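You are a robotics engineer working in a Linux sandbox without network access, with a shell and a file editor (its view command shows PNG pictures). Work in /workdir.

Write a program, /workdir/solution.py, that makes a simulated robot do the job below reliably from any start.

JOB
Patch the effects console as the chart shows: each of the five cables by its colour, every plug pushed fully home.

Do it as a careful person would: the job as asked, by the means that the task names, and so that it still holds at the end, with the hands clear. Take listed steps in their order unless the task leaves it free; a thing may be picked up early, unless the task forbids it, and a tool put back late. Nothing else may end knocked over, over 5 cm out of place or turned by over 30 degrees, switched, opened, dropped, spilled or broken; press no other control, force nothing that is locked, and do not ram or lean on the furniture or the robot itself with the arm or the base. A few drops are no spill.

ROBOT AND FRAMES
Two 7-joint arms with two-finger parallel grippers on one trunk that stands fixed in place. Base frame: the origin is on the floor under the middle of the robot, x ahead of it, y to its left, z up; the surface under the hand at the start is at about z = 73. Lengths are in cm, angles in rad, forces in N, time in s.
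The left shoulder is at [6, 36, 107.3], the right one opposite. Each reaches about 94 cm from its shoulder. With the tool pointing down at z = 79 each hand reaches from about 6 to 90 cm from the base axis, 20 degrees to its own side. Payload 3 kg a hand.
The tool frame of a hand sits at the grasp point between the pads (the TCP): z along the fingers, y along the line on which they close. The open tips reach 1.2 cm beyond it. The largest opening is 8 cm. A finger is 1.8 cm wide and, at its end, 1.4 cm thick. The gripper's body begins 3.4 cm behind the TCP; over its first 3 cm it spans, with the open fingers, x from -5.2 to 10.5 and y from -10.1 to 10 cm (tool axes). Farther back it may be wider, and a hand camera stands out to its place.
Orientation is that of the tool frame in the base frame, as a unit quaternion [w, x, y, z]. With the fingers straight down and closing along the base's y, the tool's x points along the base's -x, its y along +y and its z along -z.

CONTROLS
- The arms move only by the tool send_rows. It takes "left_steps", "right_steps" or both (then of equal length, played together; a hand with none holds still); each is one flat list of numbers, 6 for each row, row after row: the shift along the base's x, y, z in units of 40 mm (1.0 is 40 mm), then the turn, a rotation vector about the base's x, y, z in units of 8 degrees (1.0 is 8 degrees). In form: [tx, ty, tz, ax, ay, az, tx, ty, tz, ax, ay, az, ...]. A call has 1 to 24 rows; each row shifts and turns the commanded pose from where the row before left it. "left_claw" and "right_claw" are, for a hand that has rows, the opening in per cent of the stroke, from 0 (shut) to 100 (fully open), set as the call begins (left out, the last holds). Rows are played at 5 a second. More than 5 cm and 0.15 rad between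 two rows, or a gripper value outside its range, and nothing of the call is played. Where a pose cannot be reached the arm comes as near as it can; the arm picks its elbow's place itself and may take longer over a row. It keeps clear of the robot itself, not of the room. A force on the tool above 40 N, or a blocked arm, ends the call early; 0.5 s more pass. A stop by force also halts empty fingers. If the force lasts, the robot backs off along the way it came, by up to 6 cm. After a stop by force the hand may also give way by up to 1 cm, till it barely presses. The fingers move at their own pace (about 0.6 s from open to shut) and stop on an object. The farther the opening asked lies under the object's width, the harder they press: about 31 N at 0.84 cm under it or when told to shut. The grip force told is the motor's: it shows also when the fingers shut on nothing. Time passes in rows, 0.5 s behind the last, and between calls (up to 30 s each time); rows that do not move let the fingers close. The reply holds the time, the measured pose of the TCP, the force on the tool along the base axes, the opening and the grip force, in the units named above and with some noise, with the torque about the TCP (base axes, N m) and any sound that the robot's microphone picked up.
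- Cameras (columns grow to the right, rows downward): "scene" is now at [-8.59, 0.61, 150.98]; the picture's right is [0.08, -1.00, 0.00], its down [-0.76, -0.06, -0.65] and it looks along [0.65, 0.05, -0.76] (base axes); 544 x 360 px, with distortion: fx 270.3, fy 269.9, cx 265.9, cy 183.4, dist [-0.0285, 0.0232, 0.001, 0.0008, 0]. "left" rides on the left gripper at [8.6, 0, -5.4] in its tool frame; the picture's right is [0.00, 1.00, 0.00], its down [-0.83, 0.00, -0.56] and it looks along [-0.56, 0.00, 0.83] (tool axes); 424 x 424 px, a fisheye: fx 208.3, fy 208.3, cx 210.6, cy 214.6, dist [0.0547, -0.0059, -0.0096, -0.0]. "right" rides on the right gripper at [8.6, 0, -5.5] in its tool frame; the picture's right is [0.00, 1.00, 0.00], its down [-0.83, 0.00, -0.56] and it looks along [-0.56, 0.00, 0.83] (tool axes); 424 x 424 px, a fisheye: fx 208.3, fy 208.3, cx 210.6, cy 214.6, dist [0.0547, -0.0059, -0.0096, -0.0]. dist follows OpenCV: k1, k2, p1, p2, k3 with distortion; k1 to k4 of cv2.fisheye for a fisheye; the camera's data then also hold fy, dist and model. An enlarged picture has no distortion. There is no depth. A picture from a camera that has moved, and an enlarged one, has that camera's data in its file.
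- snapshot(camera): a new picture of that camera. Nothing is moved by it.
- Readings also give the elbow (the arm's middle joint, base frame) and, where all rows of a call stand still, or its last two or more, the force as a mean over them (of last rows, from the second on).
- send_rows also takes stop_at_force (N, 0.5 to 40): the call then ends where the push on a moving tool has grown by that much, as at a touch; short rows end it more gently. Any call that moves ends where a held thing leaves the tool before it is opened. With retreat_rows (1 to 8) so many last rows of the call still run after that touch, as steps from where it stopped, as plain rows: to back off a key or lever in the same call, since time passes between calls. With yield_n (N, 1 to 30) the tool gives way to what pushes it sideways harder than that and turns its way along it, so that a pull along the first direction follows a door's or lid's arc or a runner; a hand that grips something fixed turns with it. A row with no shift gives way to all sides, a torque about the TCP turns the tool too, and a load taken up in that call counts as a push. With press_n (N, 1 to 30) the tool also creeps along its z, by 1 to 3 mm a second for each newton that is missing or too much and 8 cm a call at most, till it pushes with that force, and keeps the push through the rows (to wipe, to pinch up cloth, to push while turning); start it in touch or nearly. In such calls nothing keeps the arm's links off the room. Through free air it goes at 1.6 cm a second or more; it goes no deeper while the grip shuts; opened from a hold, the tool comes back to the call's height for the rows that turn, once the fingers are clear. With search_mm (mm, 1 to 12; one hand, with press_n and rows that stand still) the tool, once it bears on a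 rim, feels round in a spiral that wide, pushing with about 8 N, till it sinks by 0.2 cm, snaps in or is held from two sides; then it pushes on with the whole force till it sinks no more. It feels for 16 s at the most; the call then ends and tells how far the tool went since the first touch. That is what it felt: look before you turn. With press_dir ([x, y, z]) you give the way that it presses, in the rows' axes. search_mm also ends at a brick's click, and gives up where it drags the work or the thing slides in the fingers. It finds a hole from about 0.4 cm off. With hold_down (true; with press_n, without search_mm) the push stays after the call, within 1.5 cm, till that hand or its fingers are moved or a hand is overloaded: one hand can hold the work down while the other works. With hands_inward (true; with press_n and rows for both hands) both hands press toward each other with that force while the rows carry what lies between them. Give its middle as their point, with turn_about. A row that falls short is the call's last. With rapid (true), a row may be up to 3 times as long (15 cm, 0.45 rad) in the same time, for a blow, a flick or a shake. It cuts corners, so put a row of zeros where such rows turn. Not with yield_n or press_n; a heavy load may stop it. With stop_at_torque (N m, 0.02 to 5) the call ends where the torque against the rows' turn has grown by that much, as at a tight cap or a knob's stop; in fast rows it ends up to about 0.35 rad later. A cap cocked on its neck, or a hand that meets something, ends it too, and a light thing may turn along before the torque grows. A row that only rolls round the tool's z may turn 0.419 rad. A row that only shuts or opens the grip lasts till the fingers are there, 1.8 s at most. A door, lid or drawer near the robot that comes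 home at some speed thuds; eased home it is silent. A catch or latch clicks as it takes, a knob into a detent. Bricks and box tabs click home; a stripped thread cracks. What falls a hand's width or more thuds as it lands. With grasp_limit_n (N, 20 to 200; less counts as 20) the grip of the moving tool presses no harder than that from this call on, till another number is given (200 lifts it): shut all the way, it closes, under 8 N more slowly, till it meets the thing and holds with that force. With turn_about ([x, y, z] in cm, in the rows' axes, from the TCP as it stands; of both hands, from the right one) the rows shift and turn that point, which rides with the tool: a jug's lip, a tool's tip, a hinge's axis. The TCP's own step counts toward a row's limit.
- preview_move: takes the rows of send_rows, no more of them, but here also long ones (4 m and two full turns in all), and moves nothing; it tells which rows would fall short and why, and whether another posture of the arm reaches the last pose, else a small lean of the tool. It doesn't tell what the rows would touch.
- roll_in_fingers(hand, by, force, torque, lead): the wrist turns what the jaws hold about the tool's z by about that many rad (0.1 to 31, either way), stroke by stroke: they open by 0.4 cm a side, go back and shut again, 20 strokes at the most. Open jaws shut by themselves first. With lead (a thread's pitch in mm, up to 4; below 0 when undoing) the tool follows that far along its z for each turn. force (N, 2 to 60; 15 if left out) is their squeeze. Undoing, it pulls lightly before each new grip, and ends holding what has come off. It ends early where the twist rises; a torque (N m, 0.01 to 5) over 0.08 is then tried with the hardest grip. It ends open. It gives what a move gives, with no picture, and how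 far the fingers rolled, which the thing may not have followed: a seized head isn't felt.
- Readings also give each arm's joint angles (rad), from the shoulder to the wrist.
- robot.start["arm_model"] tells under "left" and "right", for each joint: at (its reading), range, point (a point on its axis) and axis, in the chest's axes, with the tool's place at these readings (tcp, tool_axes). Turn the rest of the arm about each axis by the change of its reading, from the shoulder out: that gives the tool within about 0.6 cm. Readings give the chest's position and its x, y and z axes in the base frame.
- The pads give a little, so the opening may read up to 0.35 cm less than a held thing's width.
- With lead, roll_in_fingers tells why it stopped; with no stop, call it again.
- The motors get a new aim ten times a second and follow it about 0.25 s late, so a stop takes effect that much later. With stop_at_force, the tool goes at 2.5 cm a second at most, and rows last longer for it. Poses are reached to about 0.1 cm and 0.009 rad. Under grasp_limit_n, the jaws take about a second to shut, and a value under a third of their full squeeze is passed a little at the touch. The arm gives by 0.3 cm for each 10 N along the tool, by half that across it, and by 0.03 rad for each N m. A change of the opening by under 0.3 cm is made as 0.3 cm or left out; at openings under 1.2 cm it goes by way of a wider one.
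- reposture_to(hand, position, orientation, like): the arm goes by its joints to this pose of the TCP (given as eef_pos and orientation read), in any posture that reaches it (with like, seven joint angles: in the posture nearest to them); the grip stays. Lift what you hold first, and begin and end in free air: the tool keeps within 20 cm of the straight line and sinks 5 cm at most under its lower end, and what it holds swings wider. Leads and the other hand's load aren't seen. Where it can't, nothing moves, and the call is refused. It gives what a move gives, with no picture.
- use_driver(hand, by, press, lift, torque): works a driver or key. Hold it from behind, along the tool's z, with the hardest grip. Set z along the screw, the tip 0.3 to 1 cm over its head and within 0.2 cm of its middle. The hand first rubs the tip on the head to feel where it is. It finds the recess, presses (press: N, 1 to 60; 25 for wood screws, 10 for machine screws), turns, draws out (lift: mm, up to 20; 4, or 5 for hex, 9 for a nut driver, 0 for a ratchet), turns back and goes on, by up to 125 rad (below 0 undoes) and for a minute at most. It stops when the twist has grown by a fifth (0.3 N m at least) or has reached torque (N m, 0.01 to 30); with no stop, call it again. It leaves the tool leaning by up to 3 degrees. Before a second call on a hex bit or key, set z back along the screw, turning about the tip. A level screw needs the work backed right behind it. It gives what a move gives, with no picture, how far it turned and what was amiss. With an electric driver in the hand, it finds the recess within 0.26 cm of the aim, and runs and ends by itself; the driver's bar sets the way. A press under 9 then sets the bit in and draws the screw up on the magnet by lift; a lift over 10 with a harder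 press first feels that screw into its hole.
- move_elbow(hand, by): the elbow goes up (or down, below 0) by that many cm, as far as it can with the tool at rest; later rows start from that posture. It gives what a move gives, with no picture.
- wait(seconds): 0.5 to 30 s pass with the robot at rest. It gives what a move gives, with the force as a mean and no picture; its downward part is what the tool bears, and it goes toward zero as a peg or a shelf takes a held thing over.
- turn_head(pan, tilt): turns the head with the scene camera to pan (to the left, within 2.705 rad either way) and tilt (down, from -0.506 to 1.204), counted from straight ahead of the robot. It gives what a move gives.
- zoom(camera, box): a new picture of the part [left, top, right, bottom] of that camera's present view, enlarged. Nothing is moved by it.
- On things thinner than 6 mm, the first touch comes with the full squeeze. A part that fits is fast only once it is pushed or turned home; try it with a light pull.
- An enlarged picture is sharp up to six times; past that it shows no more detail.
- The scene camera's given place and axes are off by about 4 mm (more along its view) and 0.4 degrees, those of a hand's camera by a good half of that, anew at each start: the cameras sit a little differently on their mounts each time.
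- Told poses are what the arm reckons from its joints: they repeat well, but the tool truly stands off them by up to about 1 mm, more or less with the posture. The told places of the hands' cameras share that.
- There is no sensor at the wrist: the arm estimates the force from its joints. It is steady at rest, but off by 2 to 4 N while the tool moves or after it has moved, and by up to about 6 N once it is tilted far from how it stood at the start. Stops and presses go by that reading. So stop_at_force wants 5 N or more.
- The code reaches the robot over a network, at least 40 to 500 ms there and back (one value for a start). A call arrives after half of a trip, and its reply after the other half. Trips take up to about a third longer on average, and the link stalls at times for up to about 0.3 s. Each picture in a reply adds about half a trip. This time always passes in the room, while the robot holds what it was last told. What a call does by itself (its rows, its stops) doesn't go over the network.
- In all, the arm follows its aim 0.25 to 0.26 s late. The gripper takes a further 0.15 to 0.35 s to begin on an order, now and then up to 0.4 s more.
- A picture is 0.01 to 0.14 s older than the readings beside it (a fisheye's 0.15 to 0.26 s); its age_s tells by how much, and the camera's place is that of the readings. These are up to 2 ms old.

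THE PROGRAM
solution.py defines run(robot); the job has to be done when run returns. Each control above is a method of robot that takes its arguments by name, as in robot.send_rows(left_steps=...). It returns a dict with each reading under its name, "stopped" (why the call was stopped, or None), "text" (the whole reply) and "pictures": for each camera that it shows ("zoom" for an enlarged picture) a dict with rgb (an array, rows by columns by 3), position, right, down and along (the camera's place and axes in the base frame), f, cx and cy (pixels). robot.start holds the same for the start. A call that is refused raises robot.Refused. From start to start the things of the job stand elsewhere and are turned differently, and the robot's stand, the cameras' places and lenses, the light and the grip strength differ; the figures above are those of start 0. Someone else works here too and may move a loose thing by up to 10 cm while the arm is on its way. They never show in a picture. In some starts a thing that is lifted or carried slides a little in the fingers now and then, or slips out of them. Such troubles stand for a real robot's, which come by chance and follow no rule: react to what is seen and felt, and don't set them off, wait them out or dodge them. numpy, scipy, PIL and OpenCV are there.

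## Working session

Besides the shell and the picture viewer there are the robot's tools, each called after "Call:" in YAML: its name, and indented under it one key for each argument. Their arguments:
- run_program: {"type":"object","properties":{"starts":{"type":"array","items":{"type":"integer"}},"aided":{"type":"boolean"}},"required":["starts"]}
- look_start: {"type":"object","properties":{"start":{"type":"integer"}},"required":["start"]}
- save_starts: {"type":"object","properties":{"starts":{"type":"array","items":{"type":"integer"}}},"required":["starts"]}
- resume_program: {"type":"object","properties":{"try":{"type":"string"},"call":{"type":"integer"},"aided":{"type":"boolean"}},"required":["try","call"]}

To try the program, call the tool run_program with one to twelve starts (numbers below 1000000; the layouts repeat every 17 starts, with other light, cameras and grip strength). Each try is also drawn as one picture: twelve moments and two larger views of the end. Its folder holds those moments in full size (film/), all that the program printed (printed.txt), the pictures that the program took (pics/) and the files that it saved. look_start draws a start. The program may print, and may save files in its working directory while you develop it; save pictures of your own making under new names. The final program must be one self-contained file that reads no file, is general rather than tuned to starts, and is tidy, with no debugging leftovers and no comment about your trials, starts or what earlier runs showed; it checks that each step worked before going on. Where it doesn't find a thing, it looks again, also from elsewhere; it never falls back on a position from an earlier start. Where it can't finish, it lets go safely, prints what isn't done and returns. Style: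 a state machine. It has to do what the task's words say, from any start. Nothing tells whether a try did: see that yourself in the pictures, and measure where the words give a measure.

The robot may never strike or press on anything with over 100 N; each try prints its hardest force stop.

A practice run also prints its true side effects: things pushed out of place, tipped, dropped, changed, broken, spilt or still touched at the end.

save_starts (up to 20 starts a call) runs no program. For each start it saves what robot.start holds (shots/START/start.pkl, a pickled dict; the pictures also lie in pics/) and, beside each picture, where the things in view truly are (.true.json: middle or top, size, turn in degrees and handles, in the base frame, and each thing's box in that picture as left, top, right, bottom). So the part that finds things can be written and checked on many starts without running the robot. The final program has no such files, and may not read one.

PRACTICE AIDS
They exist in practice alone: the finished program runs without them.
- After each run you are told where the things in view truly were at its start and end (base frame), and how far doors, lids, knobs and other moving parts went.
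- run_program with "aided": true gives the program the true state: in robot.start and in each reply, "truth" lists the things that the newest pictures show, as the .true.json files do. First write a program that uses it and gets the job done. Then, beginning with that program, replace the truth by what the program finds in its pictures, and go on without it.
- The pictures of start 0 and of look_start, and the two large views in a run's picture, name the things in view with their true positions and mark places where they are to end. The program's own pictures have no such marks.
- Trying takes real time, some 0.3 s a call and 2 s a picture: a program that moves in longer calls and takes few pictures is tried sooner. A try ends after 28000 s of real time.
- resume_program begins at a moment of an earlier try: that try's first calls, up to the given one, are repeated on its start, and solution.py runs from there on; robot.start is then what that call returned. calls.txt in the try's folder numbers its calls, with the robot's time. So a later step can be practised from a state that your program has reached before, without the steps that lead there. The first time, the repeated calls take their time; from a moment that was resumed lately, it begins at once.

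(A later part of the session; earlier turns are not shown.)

```bash
cd /workdir && cat src/c_table.py src/d_held.py
```

```text
# ------------------------------------------------------------------- seeing plugs and cables

@dataclass(frozen=True, eq=False)
class Plug:
    colour: str
    centre: np.ndarray
    heading: float
    score: float

    def point(self, along):
        return self.centre + np.asarray(along, float)[..., None] * unit(self.heading)


def tint(rgb):
    red, green, blue = np.moveaxis(np.log(rgb + 8), -1, 0)
    return np.stack([red - green, blue - green, np.log(rgb.mean(-1) + 8)], -1)


def likeness(tints, colour):
    """From 0 to 1: how much tints, taken against the table's wood, look like a cable's."""
    weights = np.array([1, 1, 1 if colour == "white" else 0.25], np.float32)
    own, tints = np.float32(TINTS[colour]) * weights, tints * weights
    share = tints @ own / (own @ own)
    stray = np.linalg.norm(tints - share[..., None] * own, axis=-1) / np.linalg.norm(own)
    return ramp(share, 0.3, 0.65) * ramp(stray / np.maximum(share, 0.3), 0.7, 0.4)


def console_hides(camera, console, points):
    """Which points have the console between them and the camera."""
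    def in_frame(places):
        return np.stack([*console.local(places), places[..., 2]], -1)

    eye = in_frame(camera.position)
    rays = in_frame(points) - eye + 1e-9
    low = (np.array([-CONSOLE_HALF_WIDTH - 0.4, -CONSOLE_DEPTH - 0.4, TABLE]) - eye) / rays
    high = (np.array([CONSOLE_HALF_WIDTH + 0.4, 0.3, CONSOLE_TOP + 0.2]) - eye) / rays
    return np.minimum(low, high).max(-1) < np.minimum(np.maximum(low, high).min(-1), 1)


class TopView:
    """Pictures of the table redrawn as seen from above, with maps of what lies where."""
    STEP = 0.125

    def __init__(self, cameras, console, u_range, d_range):
        self.console, self.cameras = console, cameras
        self.us, self.ds = span(*u_range, self.STEP), span(*d_range, self.STEP)
        u, d = np.meshgrid(self.us, self.ds)
        self.points = console.point(u, d, TABLE + PLUG_RADIUS)
        self.tints, self.wood = np.zeros(self.points.shape, np.float32), np.zeros(3)
        best = np.zeros(u.shape)
        for camera in cameras:
            hidden = console_hides(camera, console, self.points) | camera.behind_fingers(self.points)
            margin = camera.margin(self.points) * ~hidden * (d > WALL_D + 1)
            if (margin > 0).any():
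                tints = tint(camera.sample(self.points))
                self.wood = np.median(tints[margin > 0], 0)
                self.tints[margin > best] = tints[margin > best] - self.wood
                best = np.maximum(best, margin)
        self.seen = best > 0

        # Tints are taken against the wood nearby, which evens out shadows and glare.
        small = np.clip(self.tints[::4, ::4] * 90 + 140.5, 0, 255).astype(np.uint8)
        nearby = (cv2.medianBlur(small, 17).astype(np.float32) - 140) / 90
        self.tints -= cv2.resize(nearby, u.shape[::-1]) * self.seen[..., None]
        self.colours = {colour: likeness(self.tints, colour) for colour in TINTS}
        self.coloured = np.max(list(self.colours.values()), 0)
        self.dark = ramp(self.tints[..., 2], -0.55, -0.95) * (1 - self.coloured)
        self.grey = ramp(self.tints[..., 1] - self.tints[..., 0], 0.15, 0.35) * (1 - self.coloured)
        self.clutter = blur(np.maximum(self.coloured, np.maximum(self.dark, self.grey)), 1.0)

    def at(self, image, points):
        u, d = self.console.local(points)
        return look_up(np.asarray(image, np.float32), (u - self.us[0]) / self.STEP,
                       (d - self.ds[0]) / self.STEP, cv2.BORDER_CONSTANT)

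    def plug_score(self, colour, bands, headings):
        """How much it looks as if plugs lay with their black band there, heading that way."""
        centres = bands - BAND_MIDDLE * unit(headings)

        def mean(image, ahead, left):
            return self.at(image, lay_out(centres, headings, patch(ahead, left))).mean(-1)

        own = self.colours[colour]
        front = mean(own, span(-1.0, 1.2, 0.44), span(-0.5, 0.5, 0.25))
        rear = mean(own, span(-3.5, -2.45, 0.35), span(-0.45, 0.45, 0.225))
        band = mean(self.dark, span(-2.03, -1.37, 0.22), span(-0.5, 0.5, 0.25))
        pin = mean(self.grey - own, span(1.9, 3.5, 0.32), [-0.15, 0.15])
        tail = mean(own, span(-4.8, -3.8, 0.5), [-0.15, 0.15])
        beside = mean(own, span(-3.0, 1.2, 0.6), [-0.85, 0.85])
        return (0.35 * front + 0.2 * rear + 0.25 * band + 0.12 * pin + 0.08 * tail
                - 0.15 * beside) * ramp(np.minimum(np.minimum(front, rear), band), 0.0, 0.2)

    def find_plugs(self, colour, seated_bands=()):
        """The plugs of one colour that lie on the table, the clearest first."""
        own = self.colours[colour]
        promise = blur(self.dark, 0.35 / self.STEP) * blur(own, 0.9 / self.STEP)
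        peaks = (promise == cv2.dilate(promise, np.ones((7, 7)))) & (promise > 0.025)
        spots = self.points[peaks][np.argsort(-promise[peaks])[:12]]
        plugs = []
        for band in spots:
            heading = 0.0
            for shifts, turns in ((span(-0.3, 0.3, 0.3), span(-180, 170, 10)),
                                  (span(-0.3, 0.3, 0.1), span(-9, 9, 3)),
                                  (span(-0.09, 0.09, 0.03), span(-2, 2, 1))):
                x, y, turn = combinations(shifts, shifts, turns * DEGREE)
                bands = band + np.stack([x, y, 0 * x], 1)
                scores = self.plug_score(colour, bands, heading + turn)
                top = scores > scores.max() - 0.004
                top &= np.abs(turn - turn[scores.argmax()]) < 11 * DEGREE
                band, heading = bands[top].mean(0), wrap(heading + turn[top].mean())
            centre = band - BAND_MIDDLE * unit(heading)
            plugs.append(Plug(colour, centre, heading, float(scores.max())))
        taken = [camera.cast(band, self.points[0, 0], UP)
                 for camera in self.cameras for band in seated_bands]
        kept = []
        for plug in sorted(plugs, key=lambda plug: -plug.score):
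            if plug.score > 0.45 and all(apart(plug.point(BAND_MIDDLE), band) > 0.9 for band in taken):
                kept.append(plug)
                taken.append(plug.point(BAND_MIDDLE))
        return kept

    def follow_cable(self, plug, length=12):
        """Places along the cable, 1 cm apart from the plug's rear on, and its heading there."""
        own = blur(self.colours[plug.colour], 1.0)
        bends = span(-24, 24, 4) * DEGREE
        places = np.array([[plug.point(PLUG_REAR)]])
        headings, scores = np.array([[plug.heading]]), np.zeros(1)
        for _ in range(length):
            parent, bend = combinations(np.arange(len(scores)), bends)
            heading = headings[parent, -1] + bend
            on_cable = self.at(own, lay_out(places[parent, -1], heading,
                                            patch([-1, -0.67, -0.33], [-0.08, 0.08]))).mean(-1)
            scores = scores[parent] + on_cable - 1.5 * bend ** 2
            keep = np.argsort(-scores)[:60]
            place = places[parent, -1] - unit(heading)
            places = np.hstack([places[parent], place[:, None]])[keep]
            headings = np.hstack([headings[parent], heading[:, None]])[keep]
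            scores = scores[keep]
        places, headings = places[0], headings[0]
        return [(k, places[k], (headings[k] + headings[k + 1]) / 2) for k in range(1, length)
                if self.at(own, places[k - 1:k + 2]).min() > 0.5]


def plug_edges(reach):
    """Pairs of points on either side of a plug's edges, as (along, left, up) from its band."""
    def ring(along, radius, angles):
        along, radius, angles = np.broadcast_arrays(along, radius, np.multiply(angles, DEGREE))
        return np.stack([along - BAND_MIDDLE, radius * np.sin(angles),
                         radius * np.cos(angles)], -1)

    def across(along, radius, step):
        arc = span(-50, 50, 12.5)
        return [ring(along - step, radius, arc), ring(along + step, radius, arc)]

    def outline(alongs, radii):
        sides = np.repeat([-84, 84], len(alongs))
        alongs, radii = np.tile(alongs, 2), np.tile(radii, 2)
        return [ring(alongs, radii - 0.6 * reach, sides), ring(alongs, radii + 0.6 * reach, sides)]

    return {"band": np.hstack([across(PLUG_BAND[0], 0.69, reach),
                               across(PLUG_BAND[1], 0.69, -reach)]),
            "rings": np.hstack([[across(along, 0.31, side * 0.2)[0], across(along, 0.31, 0)[0]]
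                                for along in PLUG_RINGS for side in (-1, 1)]),
            "collar": np.array(across(PLUG_COLLAR, 0.67, 1.5 * reach)),
            "rear": np.array(outline([-4.0, -3.75, -3.5, -3.15, -2.95, -2.75],
                                     [0.485, 0.545, 0.61, 0.67, 0.67, 0.67])),
            "front": np.array(outline([0.7, 0.9, 1.1, 2.7, 3.0, 3.3], [0.67] * 3 + [0.31] * 3))}


@dataclass(frozen=True, eq=False)
class HeldPlug:
    """A plug as seen between the fingers."""
    colour: str
    centre: np.ndarray
    heading: float
    pitch: float

    def point(self, along):
        return self.centre + along * (np.cos(self.pitch) * unit(self.heading)
                                      + np.sin(self.pitch) * UP)


def fit_held_plug(camera, centre, heading, wood):
    """The plug between the fingers, looked for around its expected pose, or None."""
    colours = np.log(blur(camera.rgb, 0.8) + 8)
    value = colours.max(-1)
    expected = centre + BAND_MIDDLE * unit(heading)
    sight = (expected - camera.position) / np.linalg.norm(expected - camera.position)
    directions = np.array([unit(heading), unit(heading + np.pi / 2), sight])

    def contrasts(poses, reach):
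        turns = Rotation.from_euler("yz", poses[:, 3:] * [-1, 1] + [0, heading]).as_matrix()
        bands = expected + poses[:, :3] @ directions
        found = {}
        for name, pairs in plug_edges(reach).items():
            points = bands[:, None, None] + np.einsum("nij,pkj->npki", turns, pairs)
            if name in ("band", "rings"):
                step = -np.diff(camera.sample(points, value), axis=1)[:, 0]
            else:
                step = np.linalg.norm(np.diff(camera.sample(points, colours), axis=1)[:, 0], axis=-1)
            found[name] = np.tanh(step / (0.4 if name == "rings" else 1.2)).mean(-1)
        return found

    rounds = ((0.14, (1.8, 0.1), (0.56, 0.08), (0, 1), (0, 1), (0, 1)),
              (0.09, (0.2, 0.05), (0.05, 0.05), (1.0, 0.125), (30, 1.5), (0, 1)),
              (0.05, (0.04, 0.02), (0.04, 0.02), (0.2, 0.1), (2, 1), (2, 1)),
              (0.04, (0.02, 0.01), (0.01, 0.01), (0.12, 0.04), (1.2, 0.4), (0.5, 0.5)))
    pose = np.zeros(5)
    for reach, *grids in rounds:
        steps = np.stack(combinations(*[span(-limit, limit, step) for limit, step in grids]), 1)
        poses = pose + steps * [1, 1, 1, DEGREE, DEGREE]
        found = contrasts(poses, reach)
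        scores = (2 * found["band"] + found["rear"] + 0.7 * found["collar"] + 0.5 * found["front"]
                  + 0.6 * found["rings"] - 0.1 * poses[:, 2] ** 2 - 0.3 * np.abs(poses[:, 3]))
        best = scores.argmax()
        pose = poses[best]
    if found["band"][best] < 0.3 or found["rear"][best] < 0.2:
        return None

    plug = HeldPlug("", expected + pose[:3] @ directions, heading + pose[4], pose[3])
    barrel = np.array([plug.point(along) for along in span(-1.6, -0.8, 0.1)]) + 0.6 * UP
    hue = (np.median(tint(camera.sample(barrel)), 0) - wood)[:2]
    colour = min(TINTS, key=lambda name: np.linalg.norm(hue - TINTS[name][:2]))
    fit_held_plug.last = (pose, {k: v[best] for k, v in found.items()})
    return replace(plug, colour=colour, centre=plug.point(-BAND_MIDDLE))
```

```bash
cd /workdir && cat src/e_arm.py src/f_plan.py
```

```text
# ---------------------------------------------------------------------------- moving the arms

SIDES = {"left": 1, "right": -1}
FINGERS_DOWN = Rotation.from_rotvec([0, np.pi, 0])
STIFFNESS = 67.0
FINGER_THICKNESS = 1.45
# The lowest parts of a hand above its fingers, as (ahead, left, up) from the grasp point.
HAND_UNDERSIDE = np.array([(*p, 3.4) for p in patch(span(-3.2, 3.2, 1.6), span(-10.1, 10.1, 1.01))]
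                          + [(*p, 3.4) for p in patch([5.2], [-1.3, 0, 1.3])]
                          + [(*p, 4.3) for p in patch([-11, -9, -7.5], [-2, 0, 2])])


class Hindered(Exception):
    """A move did not get where it was to go."""


@dataclass(frozen=True, eq=False)
class Pose:
    """A hand's grasp point, the way that it faces and how far it leans back from upright."""
    position: np.ndarray
    heading: float
    tilt: float

    @property
    def frame(self):
        return Rotation.from_euler("yz", [-self.tilt, self.heading])

    def shifted(self, offset):
        return replace(self, position=self.position + offset)

    def at(self, z):
        return replace(self, position=at_height(self.position, z))


def fingertip_drop(tilt):
    """How far the fingers reach below the grasp point."""
    return 1.2 * np.cos(tilt) + 0.9 * np.abs(np.sin(tilt))


class Link:
    """The robot, with its latest readings and the sounds heard so far."""

    def __init__(self, robot):
        self.robot, self.readings, self.snaps = robot, robot.start, 0

    def call(self, control, **arguments):
        reply = getattr(self.robot, control)(**arguments)
        self.snaps += "snap" in str(reply.get("heard"))
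        if "left_eef_pos" in reply:
            self.readings = reply
        return reply

    def snapshot(self, camera, shift=0.0):
        return Camera(self.call("snapshot", camera=camera)["pictures"][camera], shift)

    def zoom(self, camera, box, shift=0.0):
        return Camera(self.call("zoom", camera=camera, box=box)["pictures"]["zoom"], shift)


class Hand:
    def __init__(self, link, name):
        self.link, self.name, self.side = link, name, SIDES[name]
        self.shoulder = np.array([6, 36 * self.side, 107.3])
        self.rest = Pose(np.array([42, 46 * self.side, 108.0]), 0.0, 0.0)
        self.heading = 0.0
        self.camera_offset = 0.0

    def reading(self, name):
        return self.link.readings.get(f"{self.name}_{name}")

    @property
    def rotation(self):
        return Rotation.from_quat(np.roll(self.reading("orientation"), -1))

    @property
    def pose(self):
        x, y, z = self.rotation.apply([-1, 0, 0])
        return Pose(np.array(self.reading("eef_pos")),
                    self.heading + wrap(np.arctan2(y, x) - self.heading), np.arcsin(z))

    @property
    def force(self):
        return np.array(self.reading("mean force") or self.reading("contact_force"))

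    @property
    def width(self):
        return self.reading("width")

    def within_wrist_range(self, pose):
        """The pose with its heading counted so that the wrist can turn there."""
        x, y, _ = pose.position - self.shoulder
        middle = np.arctan2(y, x) - self.side * 49 * DEGREE
        return replace(pose, heading=middle + wrap(pose.heading - middle))

    def reaches(self, pose):
        axis = pose.frame.apply(UP)
        to_wrist = pose.position + 20.7 * axis - self.shoulder
        along = to_wrist @ axis
        return np.hypot(along, np.linalg.norm(to_wrist - along * axis) - 8.8) < 68.5

    def send(self, rows, opening=None, **options):
        """Plays rows of (shift, turn) and tells why they were stopped, if they were."""
        scale = np.repeat([1 / 4.0, 1 / (8 * DEGREE)], 3)
        if opening is not None:
            options[f"{self.name}_claw"] = float(opening / 8.0 * 100)
        for first in range(0, len(rows), 24):
            steps = (np.array(rows[first:first + 24]) * scale).ravel().tolist()
            stopped = self.link.call("send_rows", **{f"{self.name}_steps": steps}, **options)["stopped"]
            if stopped:
                return stopped
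        return None

    def rows_through(self, poses, step):
        rows, start, rotation = [], self.pose, self.rotation
        for pose in map(self.within_wrist_range, poses):
            shift, turn, lean = (pose.position - start.position, pose.heading - start.heading,
                                 pose.tilt - start.tilt)
            count = int(max(np.linalg.norm(shift) / step,
                            np.hypot(turn, lean) / min(0.05 * step, 0.12))) + 1
            for share in np.arange(1, count + 1) / count:
                following = Pose(pose.position, start.heading + share * turn,
                                 start.tilt + share * lean).frame * FINGERS_DOWN
                rows.append(np.r_[shift / count, (following * rotation.inv()).as_rotvec()])
                rotation = following
            start = pose
        return rows, start

    def move(self, *poses, step=4.0, opening=None, touch=None):
        """Goes through the poses at `step` cm a row; with `touch`, tells if it got there freely."""
        for _ in range(3):
            rows, goal = self.rows_through(poses, step)
            options = {} if touch is None else {"stop_at_force": touch}
            stopped = self.send(rows + [np.zeros(6)], opening, **options)
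            self.heading = goal.heading if not stopped else self.heading_after_stop(goal)
            if stopped and touch is not None:
                return False
            if stopped:
                raise Hindered(stopped)
            if touch is not None or np.linalg.norm(self.pose.position - goal.position) < 0.4:
                return True
            poses = poses[-1:]
        raise Hindered(f"the {self.name} hand does not reach {np.round(goal.position)}")

    def heading_after_stop(self, goal):
        self.heading = (self.heading + goal.heading) / 2
        return self.pose.heading

    def nudge(self, shift):
        """A small step of the aim, under load too, with a pause to read the force."""
        stopped = self.send([np.r_[shift, 0, 0, 0], np.zeros(6), np.zeros(6)])
        if stopped:
            raise Hindered(stopped)

    def set_opening(self, opening):
        self.send([np.zeros(6)], opening)

    def go_to_rest(self):
        pose = self.pose
        if np.linalg.norm(pose.position - self.rest.position) > 1:
            high = pose.at(max(pose.position[2], CONSOLE_TOP + 8))
            self.move(high, high.shifted([-4, 0, 5]), self.rest)

    def snapshot(self):
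        return self.link.snapshot(self.name, self.camera_shift)

    @property
    def camera_shift(self):
        return self.camera_offset * self.rotation.apply([0, 1, 0])

    def zoom_on_grip(self):
        """A close look at what the fingers hold and at what lies just ahead of it."""
        start = self.link.robot.start
        tool = Rotation.from_quat(np.roll(start[f"{self.name}_orientation"], -1))
        picture = start["pictures"][self.name]
        column, row = Camera(picture).project(start[f"{self.name}_eef_pos"] + tool.apply([-1, 0, 1]))
        half = 0.3 * picture["f"]
        box = [column - half, row - 1.15 * half, column + half, row + 0.85 * half]
        return self.link.zoom(self.name, [int(edge) for edge in box], self.camera_shift)


# --------------------------------------------------------------------------- planning a move

TILTS = np.array([6, 12, 18]) * DEGREE
GRIP_BEHIND = 1.3
CARRY_Z = SOCKET_Z + 2.6


@dataclass(frozen=True, eq=False)
class Grasp:
    hand: Hand
    pose: Pose
    opening: float
    behind: float       # how far behind the plug's middle

    @property
    def on_cable(self):
        return self.behind > -PLUG_REAR


@dataclass(frozen=True, eq=False)
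class Task:
    """A plug to be put into a socket or, with no socket, to be laid down near `spot`."""
    plug: Plug
    socket: int = None
    spot: tuple = None


class Table:
    """What a survey has shown: the console, the plugs in its sockets and those lying about."""

    def __init__(self, view, chart, seats):
        self.view, self.console, self.chart, self.seats = view, view.console, chart, seats
        self.open_sockets = {colour: [index for index in pair if index not in seats]
                             for colour, pair in chart.items()}
        self.plugs = {}
        for colour, sockets in self.open_sockets.items():
            found = view.find_plugs(colour, self.seated_bands()) if sockets else []
            self.plugs[colour] = sorted(found[:len(sockets)], key=self.u)

    def seated_bands(self):
        return [self.console.socket(index, PLUG_TIP - PIN_LENGTH - BAND_MIDDLE + gap) + 0.6 * UP
                for index, gap in self.seats.items()]

    def u(self, plug):
        return float(self.console.local(plug.point(-GRIP_BEHIND))[0])

    def d(self, plug):
        return float(self.console.local(plug.point(-GRIP_BEHIND))[1])

    def missing(self):
        return [colour for colour, sockets in self.open_sockets.items()
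                if len(self.plugs[colour]) < len(sockets)]

    def hand_is_clear(self, pose, opening):
        """Whether a hand there keeps off the console, the plugs in it and the wall."""
        fingers = [(*p, -1.2) for p in patch([-0.9, 0.9], np.array([-1, 1]) * (opening / 2 + 2.0))]
        points = pose.position + pose.frame.apply(np.vstack([HAND_UNDERSIDE, fingers]))
        (u, d), z = self.console.local(points), points[:, 2]
        hits = (self.console.distance(points) < 0.8) & (z < CONSOLE_TOP + 0.5) | (d < WALL_D + 1.5)
        for index, gap in self.seats.items():
            hits |= ((np.abs(u - SOCKET_U[index]) < 1.2) & (d < 6.2 + gap)
                     & (z < SOCKET_Z + PLUG_RADIUS + 0.15))
        return not hits.any()

    def home_pose(self, socket, behind, tilt):
        position = self.console.socket(socket, PLUG_TIP - PIN_LENGTH + behind) + 0.75 * UP
        return Pose(position, self.console.heading, tilt)

    # Choosing what to do next.

    def next_cable(self, previous):
        """A cable is finished before another is begun; they go from the middle outward."""
        waiting = [colour for colour, plugs in self.plugs.items() if plugs]
        if not waiting:
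            return None
        return min(waiting, key=lambda colour: (
            len(self.plugs[colour]) < len(self.open_sockets[colour]),
            len(self.open_sockets[colour]), colour != previous,
            abs(np.mean([self.u(plug) for plug in self.plugs[colour]]))))

    def tasks_to_make_room(self, colour):
        """Moves for other plugs that lie where this cable is to hang, the outermost first."""
        middle = np.mean([self.u(plug) for plug in self.plugs[colour]])
        tasks = []
        for side, socket in zip((-1, 1), self.chart[colour]):
            others = [plug for other, plugs in self.plugs.items() for plug in plugs
                      if other != colour and self.d(plug) > 2
                      and side * (np.mean([self.u(p) for p in plugs]) - middle) > 0]
            limit, moves = side * SOCKET_U[socket] + 6.0, []
            for plug in sorted(others, key=lambda plug: side * self.u(plug)):
                if side * self.u(plug) >= limit:
                    break
                moves.append(Task(plug, spot=(side * (limit + 2), np.clip(self.d(plug), 12, 16))))
                limit += 6.5
            tasks += moves[-1:]
        return tasks

    def tasks_for(self, colour):
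        """What may be done next for this cable, the most fitting first."""
        plugs, sockets = self.plugs[colour], self.open_sockets[colour]
        beside = [plug for plug in plugs if self.d(plug) < 4 and abs(self.u(plug)) > CONSOLE_HALF_WIDTH]
        if beside:
            return [Task(plug, spot=(self.u(plug), 12.0))
                    for plug in sorted(beside, key=lambda plug: abs(self.u(plug)))]
        if len(plugs) == 1:
            socket = min(sockets, key=lambda index: abs(SOCKET_U[index] - self.u(plugs[0])))
            return [Task(plugs[0], socket)]
        # The plug that moves away from its partner goes first, so that the cable is not twisted.
        spreads = [self.u(plugs[1]) - SOCKET_U[sockets[0]], SOCKET_U[sockets[1]] - self.u(plugs[0])]
        return [Task(plugs[k], sockets[k]) for k in np.argsort(spreads)[::-1]
                if spreads[k] >= min(max(spreads), 9)]

    def spot_toward(self, task):
        """Where to lay a plug that cannot go into its socket in one move."""
        u = self.u(task.plug)
        return u + np.clip(np.clip(u, *(SOCKET_U[task.socket] + [-18, 18])) - u, -8, 8), 14.0

    # Choosing where to take hold and where to lay down.

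    def ways_to_hold(self, view, plug, by_cable):
        """(cost, place, heading, opening, behind, half the width between the fingers)."""
        for behind, turn, room in itertools.product(span(0.5, 2.5, 0.4), span(-36, 36, 12) * DEGREE,
                                                    (1.5, 0.9)):
            width = 2 * PLUG_RADIUS / np.cos(turn) + 1.8 * abs(np.tan(turn))
            cost = abs(behind - GRIP_BEHIND) + 4 * abs(turn) + (1.5 - room)
            yield cost, plug.point(-behind), plug.heading + turn, width + room, behind, width / 2
        if by_cable:
            for (back, place, heading), turn in itertools.product(view.follow_cable(plug),
                                                                  (0, -25 * DEGREE, 25 * DEGREE)):
                width = 0.5 / np.cos(turn) + 1.8 * abs(np.tan(turn))
                cost = 6 + 0.4 * abs(back - 2) + 4 * abs(turn)
                yield cost, place, heading + turn, width + 1.4, back - PLUG_REAR, width / 2

    def plan_grasp(self, view, task, hands, failures, crowding=0.4):
        """The best way to take the task's plug with nothing else under the fingers, or None."""
        def total_cost(way):
            return way[0] + 3 * sum(np.exp(-apart(way[1], place) ** 2) for place in failures)

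        ways = self.ways_to_hold(view, task.plug, by_cable=task.socket is None)
        goal_u = task.spot[0] if task.socket is None else SOCKET_U[task.socket] + 4
        hands = sorted(hands, key=lambda hand: hand.side * goal_u)
        for way in sorted(ways, key=total_cost):
            _, place, heading, opening, behind, half_width = way
            if total_cost(way) > 7 and task.socket is not None:
                return None
            beside = np.linspace(half_width + 0.45, opening / 2 + FINGER_THICKNESS + 0.1, 10)
            footprint = lay_out(place, heading, patch(span(-1, 1, 0.2), np.r_[beside, -beside]))
            if view.at(view.clutter + ~view.seen, footprint).max() > crowding:
                continue
            for tilt, hand in itertools.product(TILTS, hands):
                clearance = 0.08 if behind > -PLUG_REAR else 0.16
                pose = Pose(at_height(place, TABLE + clearance + fingertip_drop(tilt)), heading, tilt)
                if (hand.reaches(pose) and self.hand_is_clear(pose, opening) and
                        (task.socket is None or hand.reaches(self.home_pose(task.socket, behind, tilt)))):
                    return Grasp(hand, pose, opening, behind)
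        return None

    def plan_laying(self, plug, grasp, spot):
        """The hand's pose that lays the plug on a free place near the spot, beside its partner."""
        u, d = combinations(spot[0] + span(-14, 14, 1), span(9, 22, 1))
        places = self.console.point(u, d, TABLE + PLUG_RADIUS)
        headings = np.full(len(u), self.console.heading)
        around = lay_out(places, headings, patch(span(-3, 5.5, 0.5), span(-3.2, 3.2, 0.4)))
        under = lay_out(places, headings, patch(span(-1.5, 1.5, 0.3), span(-3, 3, 0.3)))
        others = np.maximum(self.view.clutter - 0.8 * self.view.colours[plug.colour], 0)
        cost = (np.abs(u - spot[0]) + 0.5 * np.abs(d - spot[1]) + 40 * self.view.at(others, around).mean(-1)
                + 50 * self.view.at(others, under).mean(-1))
        partners = [(self.u(other), 4.5, np.inf) for other in self.plugs[plug.colour]
                    if apart(other.centre, plug.centre) > 1.0 and other is not plug]
        partners += [(SOCKET_U[index], 6.0, 26.0) for index in self.chart[plug.colour]
                     if index in self.seats]
        for partner_u, least, most in partners:
            spread = (u - partner_u) * np.sign(self.u(plug) - partner_u)
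            cost += 4 * np.maximum(least - spread, 0) + 4 * np.maximum(spread - most, 0)
        for best in np.argsort(cost):
            position = self.console.point(u[best], d[best] + grasp.behind - GRIP_BEHIND,
                                          grasp.pose.position[2] + 0.05)
            pose = Pose(position, self.console.heading, grasp.pose.tilt)
            if grasp.hand.reaches(pose) and self.hand_is_clear(pose, 2.4):
                return pose
        return grasp.pose

    def plan_brace(self, hand, socket):
        """Where that hand can hold the console down, clear of the one at the socket, or None."""
        for tilt, spacing in itertools.product(np.array([15, 28]) * DEGREE, span(25, 45, 2)):
            u = np.clip(SOCKET_U[socket] - hand.side * spacing, -23.5, 23.5)
            pose = Pose(self.console.point(u, -3, CONSOLE_TOP + fingertip_drop(tilt)),
                        self.console.heading, tilt)
            if abs(u - SOCKET_U[socket]) > 21 and hand.reaches(pose):
                return pose
        return None
```

```bash
cd /workdir && cat src/g_job.py dev/shim.py
```

```text
# -------------------------------------------------------------------------- the state machine

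MOST_PICKS = 45
HOME_TOLERANCE = 0.25
# Offsets (right, up) to try in turn when the pin does not find its hole.
PROBES = [(0, 0), (0, -0.18), (0, 0.18), (0.18, 0), (-0.18, 0), (0, -0.36), (0, 0.36)]


class State(Enum):
    FIND_CONSOLE = auto()
    READ_CHART = auto()
    CALIBRATE = auto()
    SURVEY = auto()
    SEARCH = auto()
    CHOOSE = auto()
    HOVER = auto()
    GRASP = auto()
    LAY_DOWN = auto()
    CARRY = auto()
    REGRIP = auto()
    BRACE = auto()
    ENTER = auto()
    PUSH = auto()
    RELEASE = auto()
    RECOVER = auto()
    GIVE_UP = auto()
    DONE = auto()


class Patching:
    """Each state is the method of the same name; it returns the state that follows."""

    def __init__(self, robot):
        self.link = Link(robot)
        self.hands = [Hand(self.link, name) for name in SIDES]
        self.head, self.head_shift = None, 0.0
        self.console = self.looks = self.chart = self.table = None
        self.seats = {}         # socket: how far short of home its plug is
        self.snapped = set()
        self.failures = []      # places where taking hold went wrong
        self.picks = self.mishaps = self.probes = 0
        self.colour = self.task = self.hold = self.wood = None
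        self.target = self.home = self.idle_force = None
        self.holding = False

    def run(self):
        state = State.FIND_CONSOLE
        while state is not State.DONE:
            try:
                state = getattr(self, state.name.lower())()
            except (Hindered, self.link.robot.Refused) as trouble:
                print(f"{state.name}: {trouble}")
                self.mishaps += 1
                if state is State.GIVE_UP:
                    return
                state = State.RECOVER if self.mishaps < 15 else State.GIVE_UP

    @property
    def hand(self):
        return self.hold.hand

    @property
    def helper(self):
        return next(hand for hand in self.hands if hand is not self.hand)

    # Looking.

    def head_zoom(self, u_range, d_range, z_range):
        corners = self.console.point(*combinations(u_range, d_range, z_range))
        return self.link.zoom("scene", self.head.box_around(corners - self.head_shift), self.head_shift)

    def look_at_console(self):
        """A close picture of the console and its pose there, or None; it may have been moved."""
        for from_scratch in (False, True):
            if from_scratch or self.console is None:
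                self.head = self.link.snapshot("scene")
                rough = find_console(Camera(self.head.data, self.head_shift))
                if rough is None:
                    return None
                self.console = rough
            camera = self.head_zoom((-28, 28), (-8, 10), (TABLE, CONSOLE_TOP))
            console = fit_console(camera, self.console, self.looks)
            if console is not None:
                self.console = console
                return camera
        return None

    def find_console(self):
        for hand in self.hands:
            hand.go_to_rest()
        for pan, tilt in ((None, None), (0.0, 0.75), (0.5, 0.75), (-0.5, 0.75)):
            if pan is not None:
                self.link.call("turn_head", pan=pan, tilt=tilt)
                self.console = None
            camera = self.look_at_console()
            if camera is not None:
                self.looks = self.looks or remember_looks(camera, self.console)
                return State.READ_CHART if self.chart is None else State.SURVEY
        return State.GIVE_UP

    def read_chart(self):
        for half_width, top in ((28, 42), (22, 38), (40, 50)):
            camera = self.head_zoom((-half_width, half_width), (WALL_D,), (CONSOLE_TOP + 10, CONSOLE_TOP + top))
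            self.chart = read_chart(camera, self.console)
            if self.chart is not None:
                return State.CALIBRATE
            self.link.call("turn_head", pan=self.link.readings["head pan, tilt"][0], tilt=0.7)
            if self.look_at_console() is None:
                break
        return State.GIVE_UP

    def calibrate(self):
        """Shifts the head camera's place so that it sees the console where the hands do."""
        seen = []
        for hand in self.hands:
            pose = Pose(self.console.point(-8 * hand.side, 10, CONSOLE_TOP + 5), self.console.heading, TILTS[0])
            hand.move(pose.shifted(8 * UP), pose, opening=0)
            seen.append(fit_console(hand.snapshot(), self.console, self.looks))
            hand.go_to_rest()
        shifts = [at_height(console.origin - self.console.origin, 0) for console in seen if console]
        if shifts:
            self.head_shift = self.head_shift + np.mean(shifts, 0)
        return State.SURVEY

    def survey(self):
        for hand in self.hands:
            hand.go_to_rest()
        camera = self.look_at_console()
        if camera is None:
            self.mishaps += 1
            return State.FIND_CONSOLE if self.mishaps < 15 else State.GIVE_UP
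        for index in self.seats:
            gap = measure_seat(camera, self.console, index)
            if gap is not None:
                self.seats[index] = gap
        cameras = [self.head_zoom(u_range, (-6, 28), (TABLE,)) for u_range in ((-52, 2), (-2, 52))]
        self.table = Table(TopView(cameras, self.console, (-56, 56), (-12, 34)), self.chart, self.seats)
        return State.SEARCH if self.table.missing() else State.CHOOSE

    def search(self):
        """Looks for missing plugs from above, with the hand cameras."""
        cameras = []
        for hand in self.hands:
            for u in (-40, -14):
                pose = Pose(self.console.point(u * hand.side, 7, TABLE + 22), self.console.heading, TILTS[0])
                if hand.reaches(pose):
                    hand.move(pose, opening=0)
                    cameras.append(hand.snapshot())
            hand.go_to_rest()
        table = Table(TopView(cameras, self.console, (-56, 56), (-12, 34)), self.chart, self.seats)
        if len(table.missing()) < len(self.table.missing()):
            self.table = table
        return State.CHOOSE

    # Deciding.

    def short_of_home(self):
        return [index for index, gap in self.seats.items()
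                if gap > HOME_TOLERANCE * (1 + (index in self.snapped))]

    def choose(self):
        table = self.table
        if not self.short_of_home() and not any(table.open_sockets.values()):
            print("All five cables are patched.")
            return State.DONE
        self.picks += 1
        if self.picks > MOST_PICKS:
            return State.GIVE_UP
        self.probes = 0
        if self.short_of_home():
            return State.REGRIP
        self.colour = table.next_cable(self.colour)
        if self.colour is None:
            return State.GIVE_UP
        tasks = table.tasks_for(self.colour)
        tasks += [Task(task.plug, spot=table.spot_toward(task)) for task in tasks if task.socket is not None]
        if len(table.open_sockets[self.colour]) == 2:
            tasks = table.tasks_to_make_room(self.colour) + tasks
        for crowding, task in itertools.product((0.4, np.inf), tasks):
            self.task, self.hold = task, table.plan_grasp(table.view, task, self.hands, self.failures, crowding)
            if self.hold is not None:
                return State.HOVER
        return State.GIVE_UP

    # Taking a plug.

    def hover(self):
        """Finds the plug anew from close above and plans the grasp on that picture."""
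        hand, planned, plug = self.hand, self.hold.pose, self.task.plug
        middle = (planned.position + plug.point(BAND_MIDDLE)) / 2
        height = CONSOLE_TOP + 3.6 + 0.3 * apart(planned.position, plug.point(BAND_MIDDLE))
        poses = [replace(planned, position=at_height(middle + ahead * unit(planned.heading), height))
                 for ahead in span(-4, 4, 2)[::-1]]
        pose = next((pose for pose in poses if hand.reaches(pose) and self.table.hand_is_clear(pose, 3)),
                    planned.at(height))
        hand.move(pose.shifted(6 * UP), pose, opening=self.hold.opening)
        u, d = self.console.local(middle)
        view = TopView([hand.snapshot()], self.console, (u - 16, u + 16), (d - 16, d + 16))
        self.wood = view.wood
        near = [other for other in view.find_plugs(plug.colour, self.table.seated_bands())
                if apart(other.point(BAND_MIDDLE), plug.point(BAND_MIDDLE)) < 2.5]
        hold = None
        if near:
            found = min(near, key=lambda other: apart(other.centre, plug.centre) - 2 * other.score)
            tasks = [replace(self.task, plug=found)]
            if self.task.socket is not None:
                tasks.append(Task(found, spot=self.table.spot_toward(self.task)))
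            for crowding, task in itertools.product((0.4, np.inf), tasks):
                hold = self.table.plan_grasp(view, task, [hand], self.failures, crowding)
                if hold is not None:
                    self.task, self.hold = replace(task, plug=plug), hold
                    return State.GRASP
        self.failures.append(planned.position)
        return State.SURVEY

    def grasp(self):
        hand, hold = self.hand, self.hold
        hand.move(hold.pose.at(hand.pose.position[2]), hold.pose.shifted(2.4 * UP), step=2.5,
                  opening=hold.opening)
        hand.move(hold.pose, step=0.3, touch=8)
        if hand.pose.position[2] < hold.pose.position[2] + 0.25:
            hand.set_opening(0)
            if (0.12 < hand.width < 0.75) if hold.on_cable else (1.05 < hand.width < 1.55):
                self.holding = True
                hand.move(hold.pose.at(CARRY_Z), step=1.5)
                return State.LAY_DOWN if self.task.socket is None else State.CARRY
            hand.set_opening(hold.opening)
        self.failures.append(hold.pose.position)
        hand.move(hold.pose.at(CARRY_Z), step=1.5)
        return State.SURVEY

    def look_at_grip(self):
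        """The picture of the plug in the fingers and the plug found in it, or None for that."""
        pose, camera = self.hand.pose, self.hand.zoom_on_grip()
        expected = pose.position + self.hold.behind * unit(pose.heading) - 0.75 * UP
        held = fit_held_plug(camera, expected, pose.heading, self.wood)
        if held is None or held.colour != self.task.plug.colour:
            return camera, None
        return camera, held

    def lay_down(self):
        hand, task = self.hand, self.task
        spot = task.spot or (self.table.u(task.plug), 14.0)
        pose = self.table.plan_laying(task.plug, self.hold, spot)
        hand.move(*self.way_out(), pose.at(CARRY_Z), pose.shifted(1.8 * UP), step=1.8)
        hand.move(pose, step=0.3, touch=6)
        self.let_go()
        return State.SURVEY

    def way_out(self):
        """Poses that take what the hand holds far enough from the console to be turned."""
        pose = self.hand.pose
        tip_d = self.console.local(pose.position)[1] - self.hold.behind - PLUG_TIP
        back = pose.shifted(-max(2.5 - tip_d, 0) * self.console.inward)
        return [back, back.at(CARRY_Z)] if tip_d < 2.5 else [pose.at(CARRY_Z)]

    def let_go(self):
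        self.hand.set_opening(min(self.hand.width + 1.15, 2.6))
        self.holding = False
        self.hand.move(self.hand.pose.shifted(3.5 * UP), step=1.2)

    # Putting it into its socket.

    def stand_off(self, pose):
        """Measures the console with the hand's own camera from about that pose."""
        for rise in (0, 3):
            self.hand.move(pose.shifted(rise * UP), step=1.8)
            self.target = fit_console(self.hand.snapshot(), self.console, self.looks)
            if self.target is not None:
                return True
        return False

    def carry(self):
        home = self.table.home_pose(self.task.socket, self.hold.behind, self.hold.pose.tilt)
        pose = home.shifted(3 * UP - (PIN_LENGTH + 4) * self.console.inward)
        self.hand.move(*self.way_out(), pose, step=1.8)
        if not self.stand_off(pose) or not self.aim(gap=4, rise=3):
            self.failures.append(self.hold.pose.position)
            return State.LAY_DOWN
        return State.BRACE

    def aim(self, gap, rise=0.0):
        """Levels the plug and sets its tip that far before the socket, if it is held well."""
        hand, target = self.hand, self.target
        _, held = self.look_at_grip()
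        pose = hand.pose
        if held is None or not -3 * DEGREE < pose.tilt - held.pitch < 24 * DEGREE:
            return False
        aside = (held.point(-self.hold.behind) - pose.position) @ unit(pose.heading + np.pi / 2)
        self.aside = aside
        tip = pose.frame.inv().apply(held.point(PLUG_TIP) - pose.position)
        level = Pose(target.socket(self.task.socket, -PIN_LENGTH), target.heading, pose.tilt - held.pitch)
        self.home = level.shifted(-level.frame.apply(tip))
        hand.move(self.home.shifted(rise * UP - (PIN_LENGTH + gap) * target.inward), step=1.0)
        return True

    def brace(self):
        """The other hand holds the console down, for a plug takes enough force to shove it."""
        helper, inward = self.helper, self.console.inward
        pose = self.table.plan_brace(helper, self.task.socket)
        if pose is not None:
            try:
                helper.move(pose.shifted(14 * UP - 6 * inward), pose.shifted(2 * UP), opening=0)
                helper.move(pose.shifted(0.1 * UP), step=0.25, touch=6)
                helper.send([np.zeros(6)] * 8, press_n=25, hold_down=True,
                            press_dir=(-UP - 0.35 * inward).tolist())
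            except Hindered:
                helper.go_to_rest()
        return State.PUSH if self.task.socket in self.seats else State.ENTER

    def unbrace(self):
        helper = self.helper
        if helper.pose.position[2] < CONSOLE_TOP + 4:
            helper.send([np.r_[0.5 * UP, 0, 0, 0]] * 4)
        helper.go_to_rest()

    def short(self):
        return (self.home.position - self.hand.pose.position) @ self.target.inward

    def advance(self, until, most_force):
        """Pushes in step by step, giving way sideways, till a snap or that far short of home.

        Returns the way gone if it takes more force than allowed, else None.
        """
        hand, inward = self.hand, self.target.inward
        snaps, gone = self.link.snaps, np.zeros(3)
        for _ in range(40):
            force = hand.force - self.idle_force
            push, short = -force @ inward, self.short()
            if short < until or self.link.snaps > snaps:
                return None
            if push > most_force(short):
                break
            step = 0.25 if push < 7 and short > 1.0 else 0.12 if push < 20 else 0.07 if push < 29 else 0
            shift = step * inward + 0.01 * np.clip(force + push * inward, -6, 6) * (push > 3)
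            hand.nudge(shift)
            gone += shift
        return gone

    def enter(self):
        hand, target = self.hand, self.target
        hand.move(self.home.shifted(-(PIN_LENGTH + 1.5) * target.inward), step=1.0)
        if self.probes == len(PROBES) or not self.aim(gap=1.2):
            self.failures.append(self.hold.pose.position)
            self.unbrace()
            return State.LAY_DOWN
        right, up = PROBES[self.probes]
        self.probes += 1
        hand.move(self.home.shifted(right * target.right + up * UP - (PIN_LENGTH + 0.5) * target.inward), step=0.3)
        hand.nudge(np.zeros(3))
        self.idle_force = hand.force
        gone = self.advance(until=1.1, most_force=lambda short: 9 if short > 2.1 else 17)
        if gone is None:
            self.seats[self.task.socket] = self.short()
            return State.PUSH
        hand.nudge(-(gone @ target.inward) * target.inward)
        return State.ENTER

    def push(self):
        snaps = self.link.snaps
        self.advance(until=-0.8, most_force=lambda short: np.inf)
        self.hand.nudge((self.hand.force - self.idle_force) / STIFFNESS)
        if self.link.snaps > snaps:
            self.snapped.add(self.task.socket)
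            self.seats[self.task.socket] = 0.0
        return State.RELEASE

    def release(self):
        self.let_go()
        self.unbrace()
        return State.SURVEY

    def regrip(self):
        """Takes hold of a plug that is in its socket but not home, to push it on."""
        socket = self.short_of_home()[0]
        gap = self.seats[socket]
        pose, hand = next(((pose, hand) for tilt in TILTS
                           for hand in sorted(self.hands, key=lambda hand: hand.side * (SOCKET_U[socket] + 4))
                           for pose in [self.table.home_pose(socket, GRIP_BEHIND + 0.4, tilt)]
                           if hand.reaches(pose)), (None, None))
        if hand is None:
            return State.GIVE_UP
        self.task, self.hold = Task(None, socket), Grasp(hand, pose, 2.5, GRIP_BEHIND + 0.4)
        above = pose.shifted(4 * UP - 5 * self.console.inward)
        hand.move(above.shifted(8 * UP), above, opening=2.5)
        if not self.stand_off(above):
            return State.SURVEY
        self.home = pose.shifted(self.target.socket(socket) - self.console.socket(socket))
        place = self.home.shifted(-gap * self.target.inward)
        hand.move(place.shifted(4 * UP), place.shifted(2.2 * UP), step=1.5)
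        if hand.move(place, step=0.3, touch=8):
            self.idle_force = hand.force
            hand.set_opening(0)
            if hand.width > 1.0:
                return State.BRACE
            del self.seats[socket]
        return State.RELEASE

    # When things go wrong.

    def recover(self):
        if self.hold is None:
            return State.FIND_CONSOLE if self.table is None else State.SURVEY
        self.failures.append(self.hold.pose.position)
        if self.holding and self.hand.width > 0.12 and self.task.socket not in self.seats:
            self.holding = False
            self.unbrace()
            return State.LAY_DOWN
        if self.hand.pose.position[2] < CARRY_Z + 3:
            self.let_go()
        self.unbrace()
        return State.SURVEY

    def give_up(self):
        if self.chart is None:
            print("Not done: the console or its chart was not found, so nothing is patched.")
        for colour, sockets in (self.chart or {}).items():
            for index in sockets:
                if index not in self.seats or index in self.short_of_home():
                    print(f"Not done: the {colour} plug is not home in socket {index + 1} from the left.")
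        if self.hold is not None:
            if self.hand.width > 0.12 and self.hand.pose.position[2] < CARRY_Z + 3:
                self.let_go()
            self.unbrace()
        for hand in self.hands:
            hand.go_to_rest()
        return State.DONE


def run(robot):
    Patching(robot).run()


# ======================= development logging only =======================
import pickle as _pk, traceback as _tb
_LOG=[]; _N=[0]; _OUT=open('notes.txt','w')
def _say(*a): print(*a,file=_OUT,flush=True)
_call=Link.call
def _logged(self,control,**a):
    r=_call(self,control,**a); _N[0]+=1
    if r.get('truth') is not None and r.get('pictures'): self.truth=r['truth']
    for k,p in (r.get('pictures') or {}).items():
        _LOG.append(dict(n=_N[0],state=_ST[0],cam=a.get('camera'),kind=k,pic={x:y for x,y in p.items() if x!='rgb'},truth=r.get('truth'),st={x:y for x,y in self.readings.items() if x not in('pictures','truth','text','arm_model')}))
    if r.get('stopped'): _say('      stop',_N[0],r['stopped'][:110],r['left_contact_force'],r['right_contact_force'])
    if r.get('heard'): _say('      heard',_N[0],r['heard'])
    return r
Link.call=_logged
_ST=['']
def _f(x): return np.round(np.asarray(x,float),2).tolist()
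_nudge=Hand.nudge; _TR=[]; _J=[None]
def _n(self,shift):
    try: _nudge(self,shift)
    finally:
        j=_J[0]; t=j.target; ax=np.array([t.inward,t.right,UP]); e=ax@(self.pose.position-j.home.position); f=ax@(self.force-(j.idle_force if j.idle_force is not None else 0))
        _TR.append(f"[{e[0]:.2f},{e[1]:.2f},{e[2]:.2f}|{-f[0]:.0f},{f[1]:.0f},{f[2]:.0f}]")
Hand.nudge=_n
_fh=fit_held_plug
def fit_held_plug(camera,centre,heading,wood):
    p=_fh(camera,centre,heading,wood); j=_J[0]
    s='None' if p is None else f"{p.colour} {_f(np.array([unit(heading),unit(heading+np.pi/2),UP])@(p.centre-centre))} pitch {p.pitch/DEGREE:.1f} yaw {(p.heading-heading)/DEGREE:.1f}"
    q,sc=find_socket(camera,j.target,j.task.socket,.5)
    _say('      held',_N[0],s,'| hex',_f([(q-j.target.socket(j.task.socket))@j.target.right,(q-j.target.socket(j.task.socket))[2],sc]))
    return p
def _wrap(name):
    fn=getattr(Patching,name)
    def g(self):
        _ST[0]=name; _J[0]=self; n0=_N[0]; _TR.clear(); info=''; r=None
        try:
            r=fn(self); return r
        finally:
            t=self.table
            if name in('survey','search') and t is not None:
                info=f"con {_f(self.console.origin[:2])} {self.console.heading/DEGREE:.1f} seats "+' '.join(f"{k}:{v:.2f}" for k,v in sorted(self.seats.items()))+' | '+' '.join(f"{c[0]}({t.u(p):.0f},{t.d(p):.0f},{wrap(p.heading-t.console.heading)/DEGREE:.0f},{p.score:.2f})" for c,P in t.plugs.items() for p in P)
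                _LOG.append(dict(n=_N[0],state='table',console=(self.console.origin,self.console.heading),shift=self.head_shift,seats=dict(self.seats),chart=self.chart,failures=list(self.failures),colour=self.colour))
            if name in('choose','hover') and r in(State.HOVER,State.GRASP):
                h=self.hold; info=f"{self.task.plug.colour} u{t.u(self.task.plug):.0f} -> {self.task.socket if self.task.socket is not None else _f(self.task.spot)} {h.hand.name} at {_f(self.console.local(h.pose.position))} head {wrap(h.pose.heading-self.console.heading)/DEGREE:.0f} tilt {h.pose.tilt/DEGREE:.0f} open {h.opening:.1f} behind {h.behind:.1f}"
            if name=='grasp': info=f"width {self.hand.width}"
            if name=='calibrate': info=f"shift {_f(self.head_shift)}"
            if name=='read_chart': info=str(self.chart)
            if name=='carry' and self.target is not None: info=f"target {_f([*self.console.local(self.target.origin),self.target.origin[2]-77,(self.target.heading-self.console.heading)/DEGREE])} {fit_console.last[:2]}"
            if name in('brace','push'): info=f"helper {_f(self.console.local(self.helper.pose.position))} {self.helper.reading('contact_force')}"
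            _say(f"{n0+1}-{_N[0]} t{self.link.readings['time_s']:.0f} {name} -> {r.name if r else 'EXC'} {info}",*_TR)
    setattr(Patching,name,g)
for _s in State:
    if _s is not State.DONE: _wrap(_s.name.lower())
def run(robot):
    j=Patching(robot)
    try: j.run()
    except Exception: _say(_tb.format_exc()); print(_tb.format_exc()[-600:])
    finally:
        _pk.dump(_LOG,open('log.pkl','wb')); print('picks',j.picks,'mishaps',j.mishaps,'failures',len(j.failures),'snapped',len(j.snapped),'t',j.link.readings['time_s'])
```

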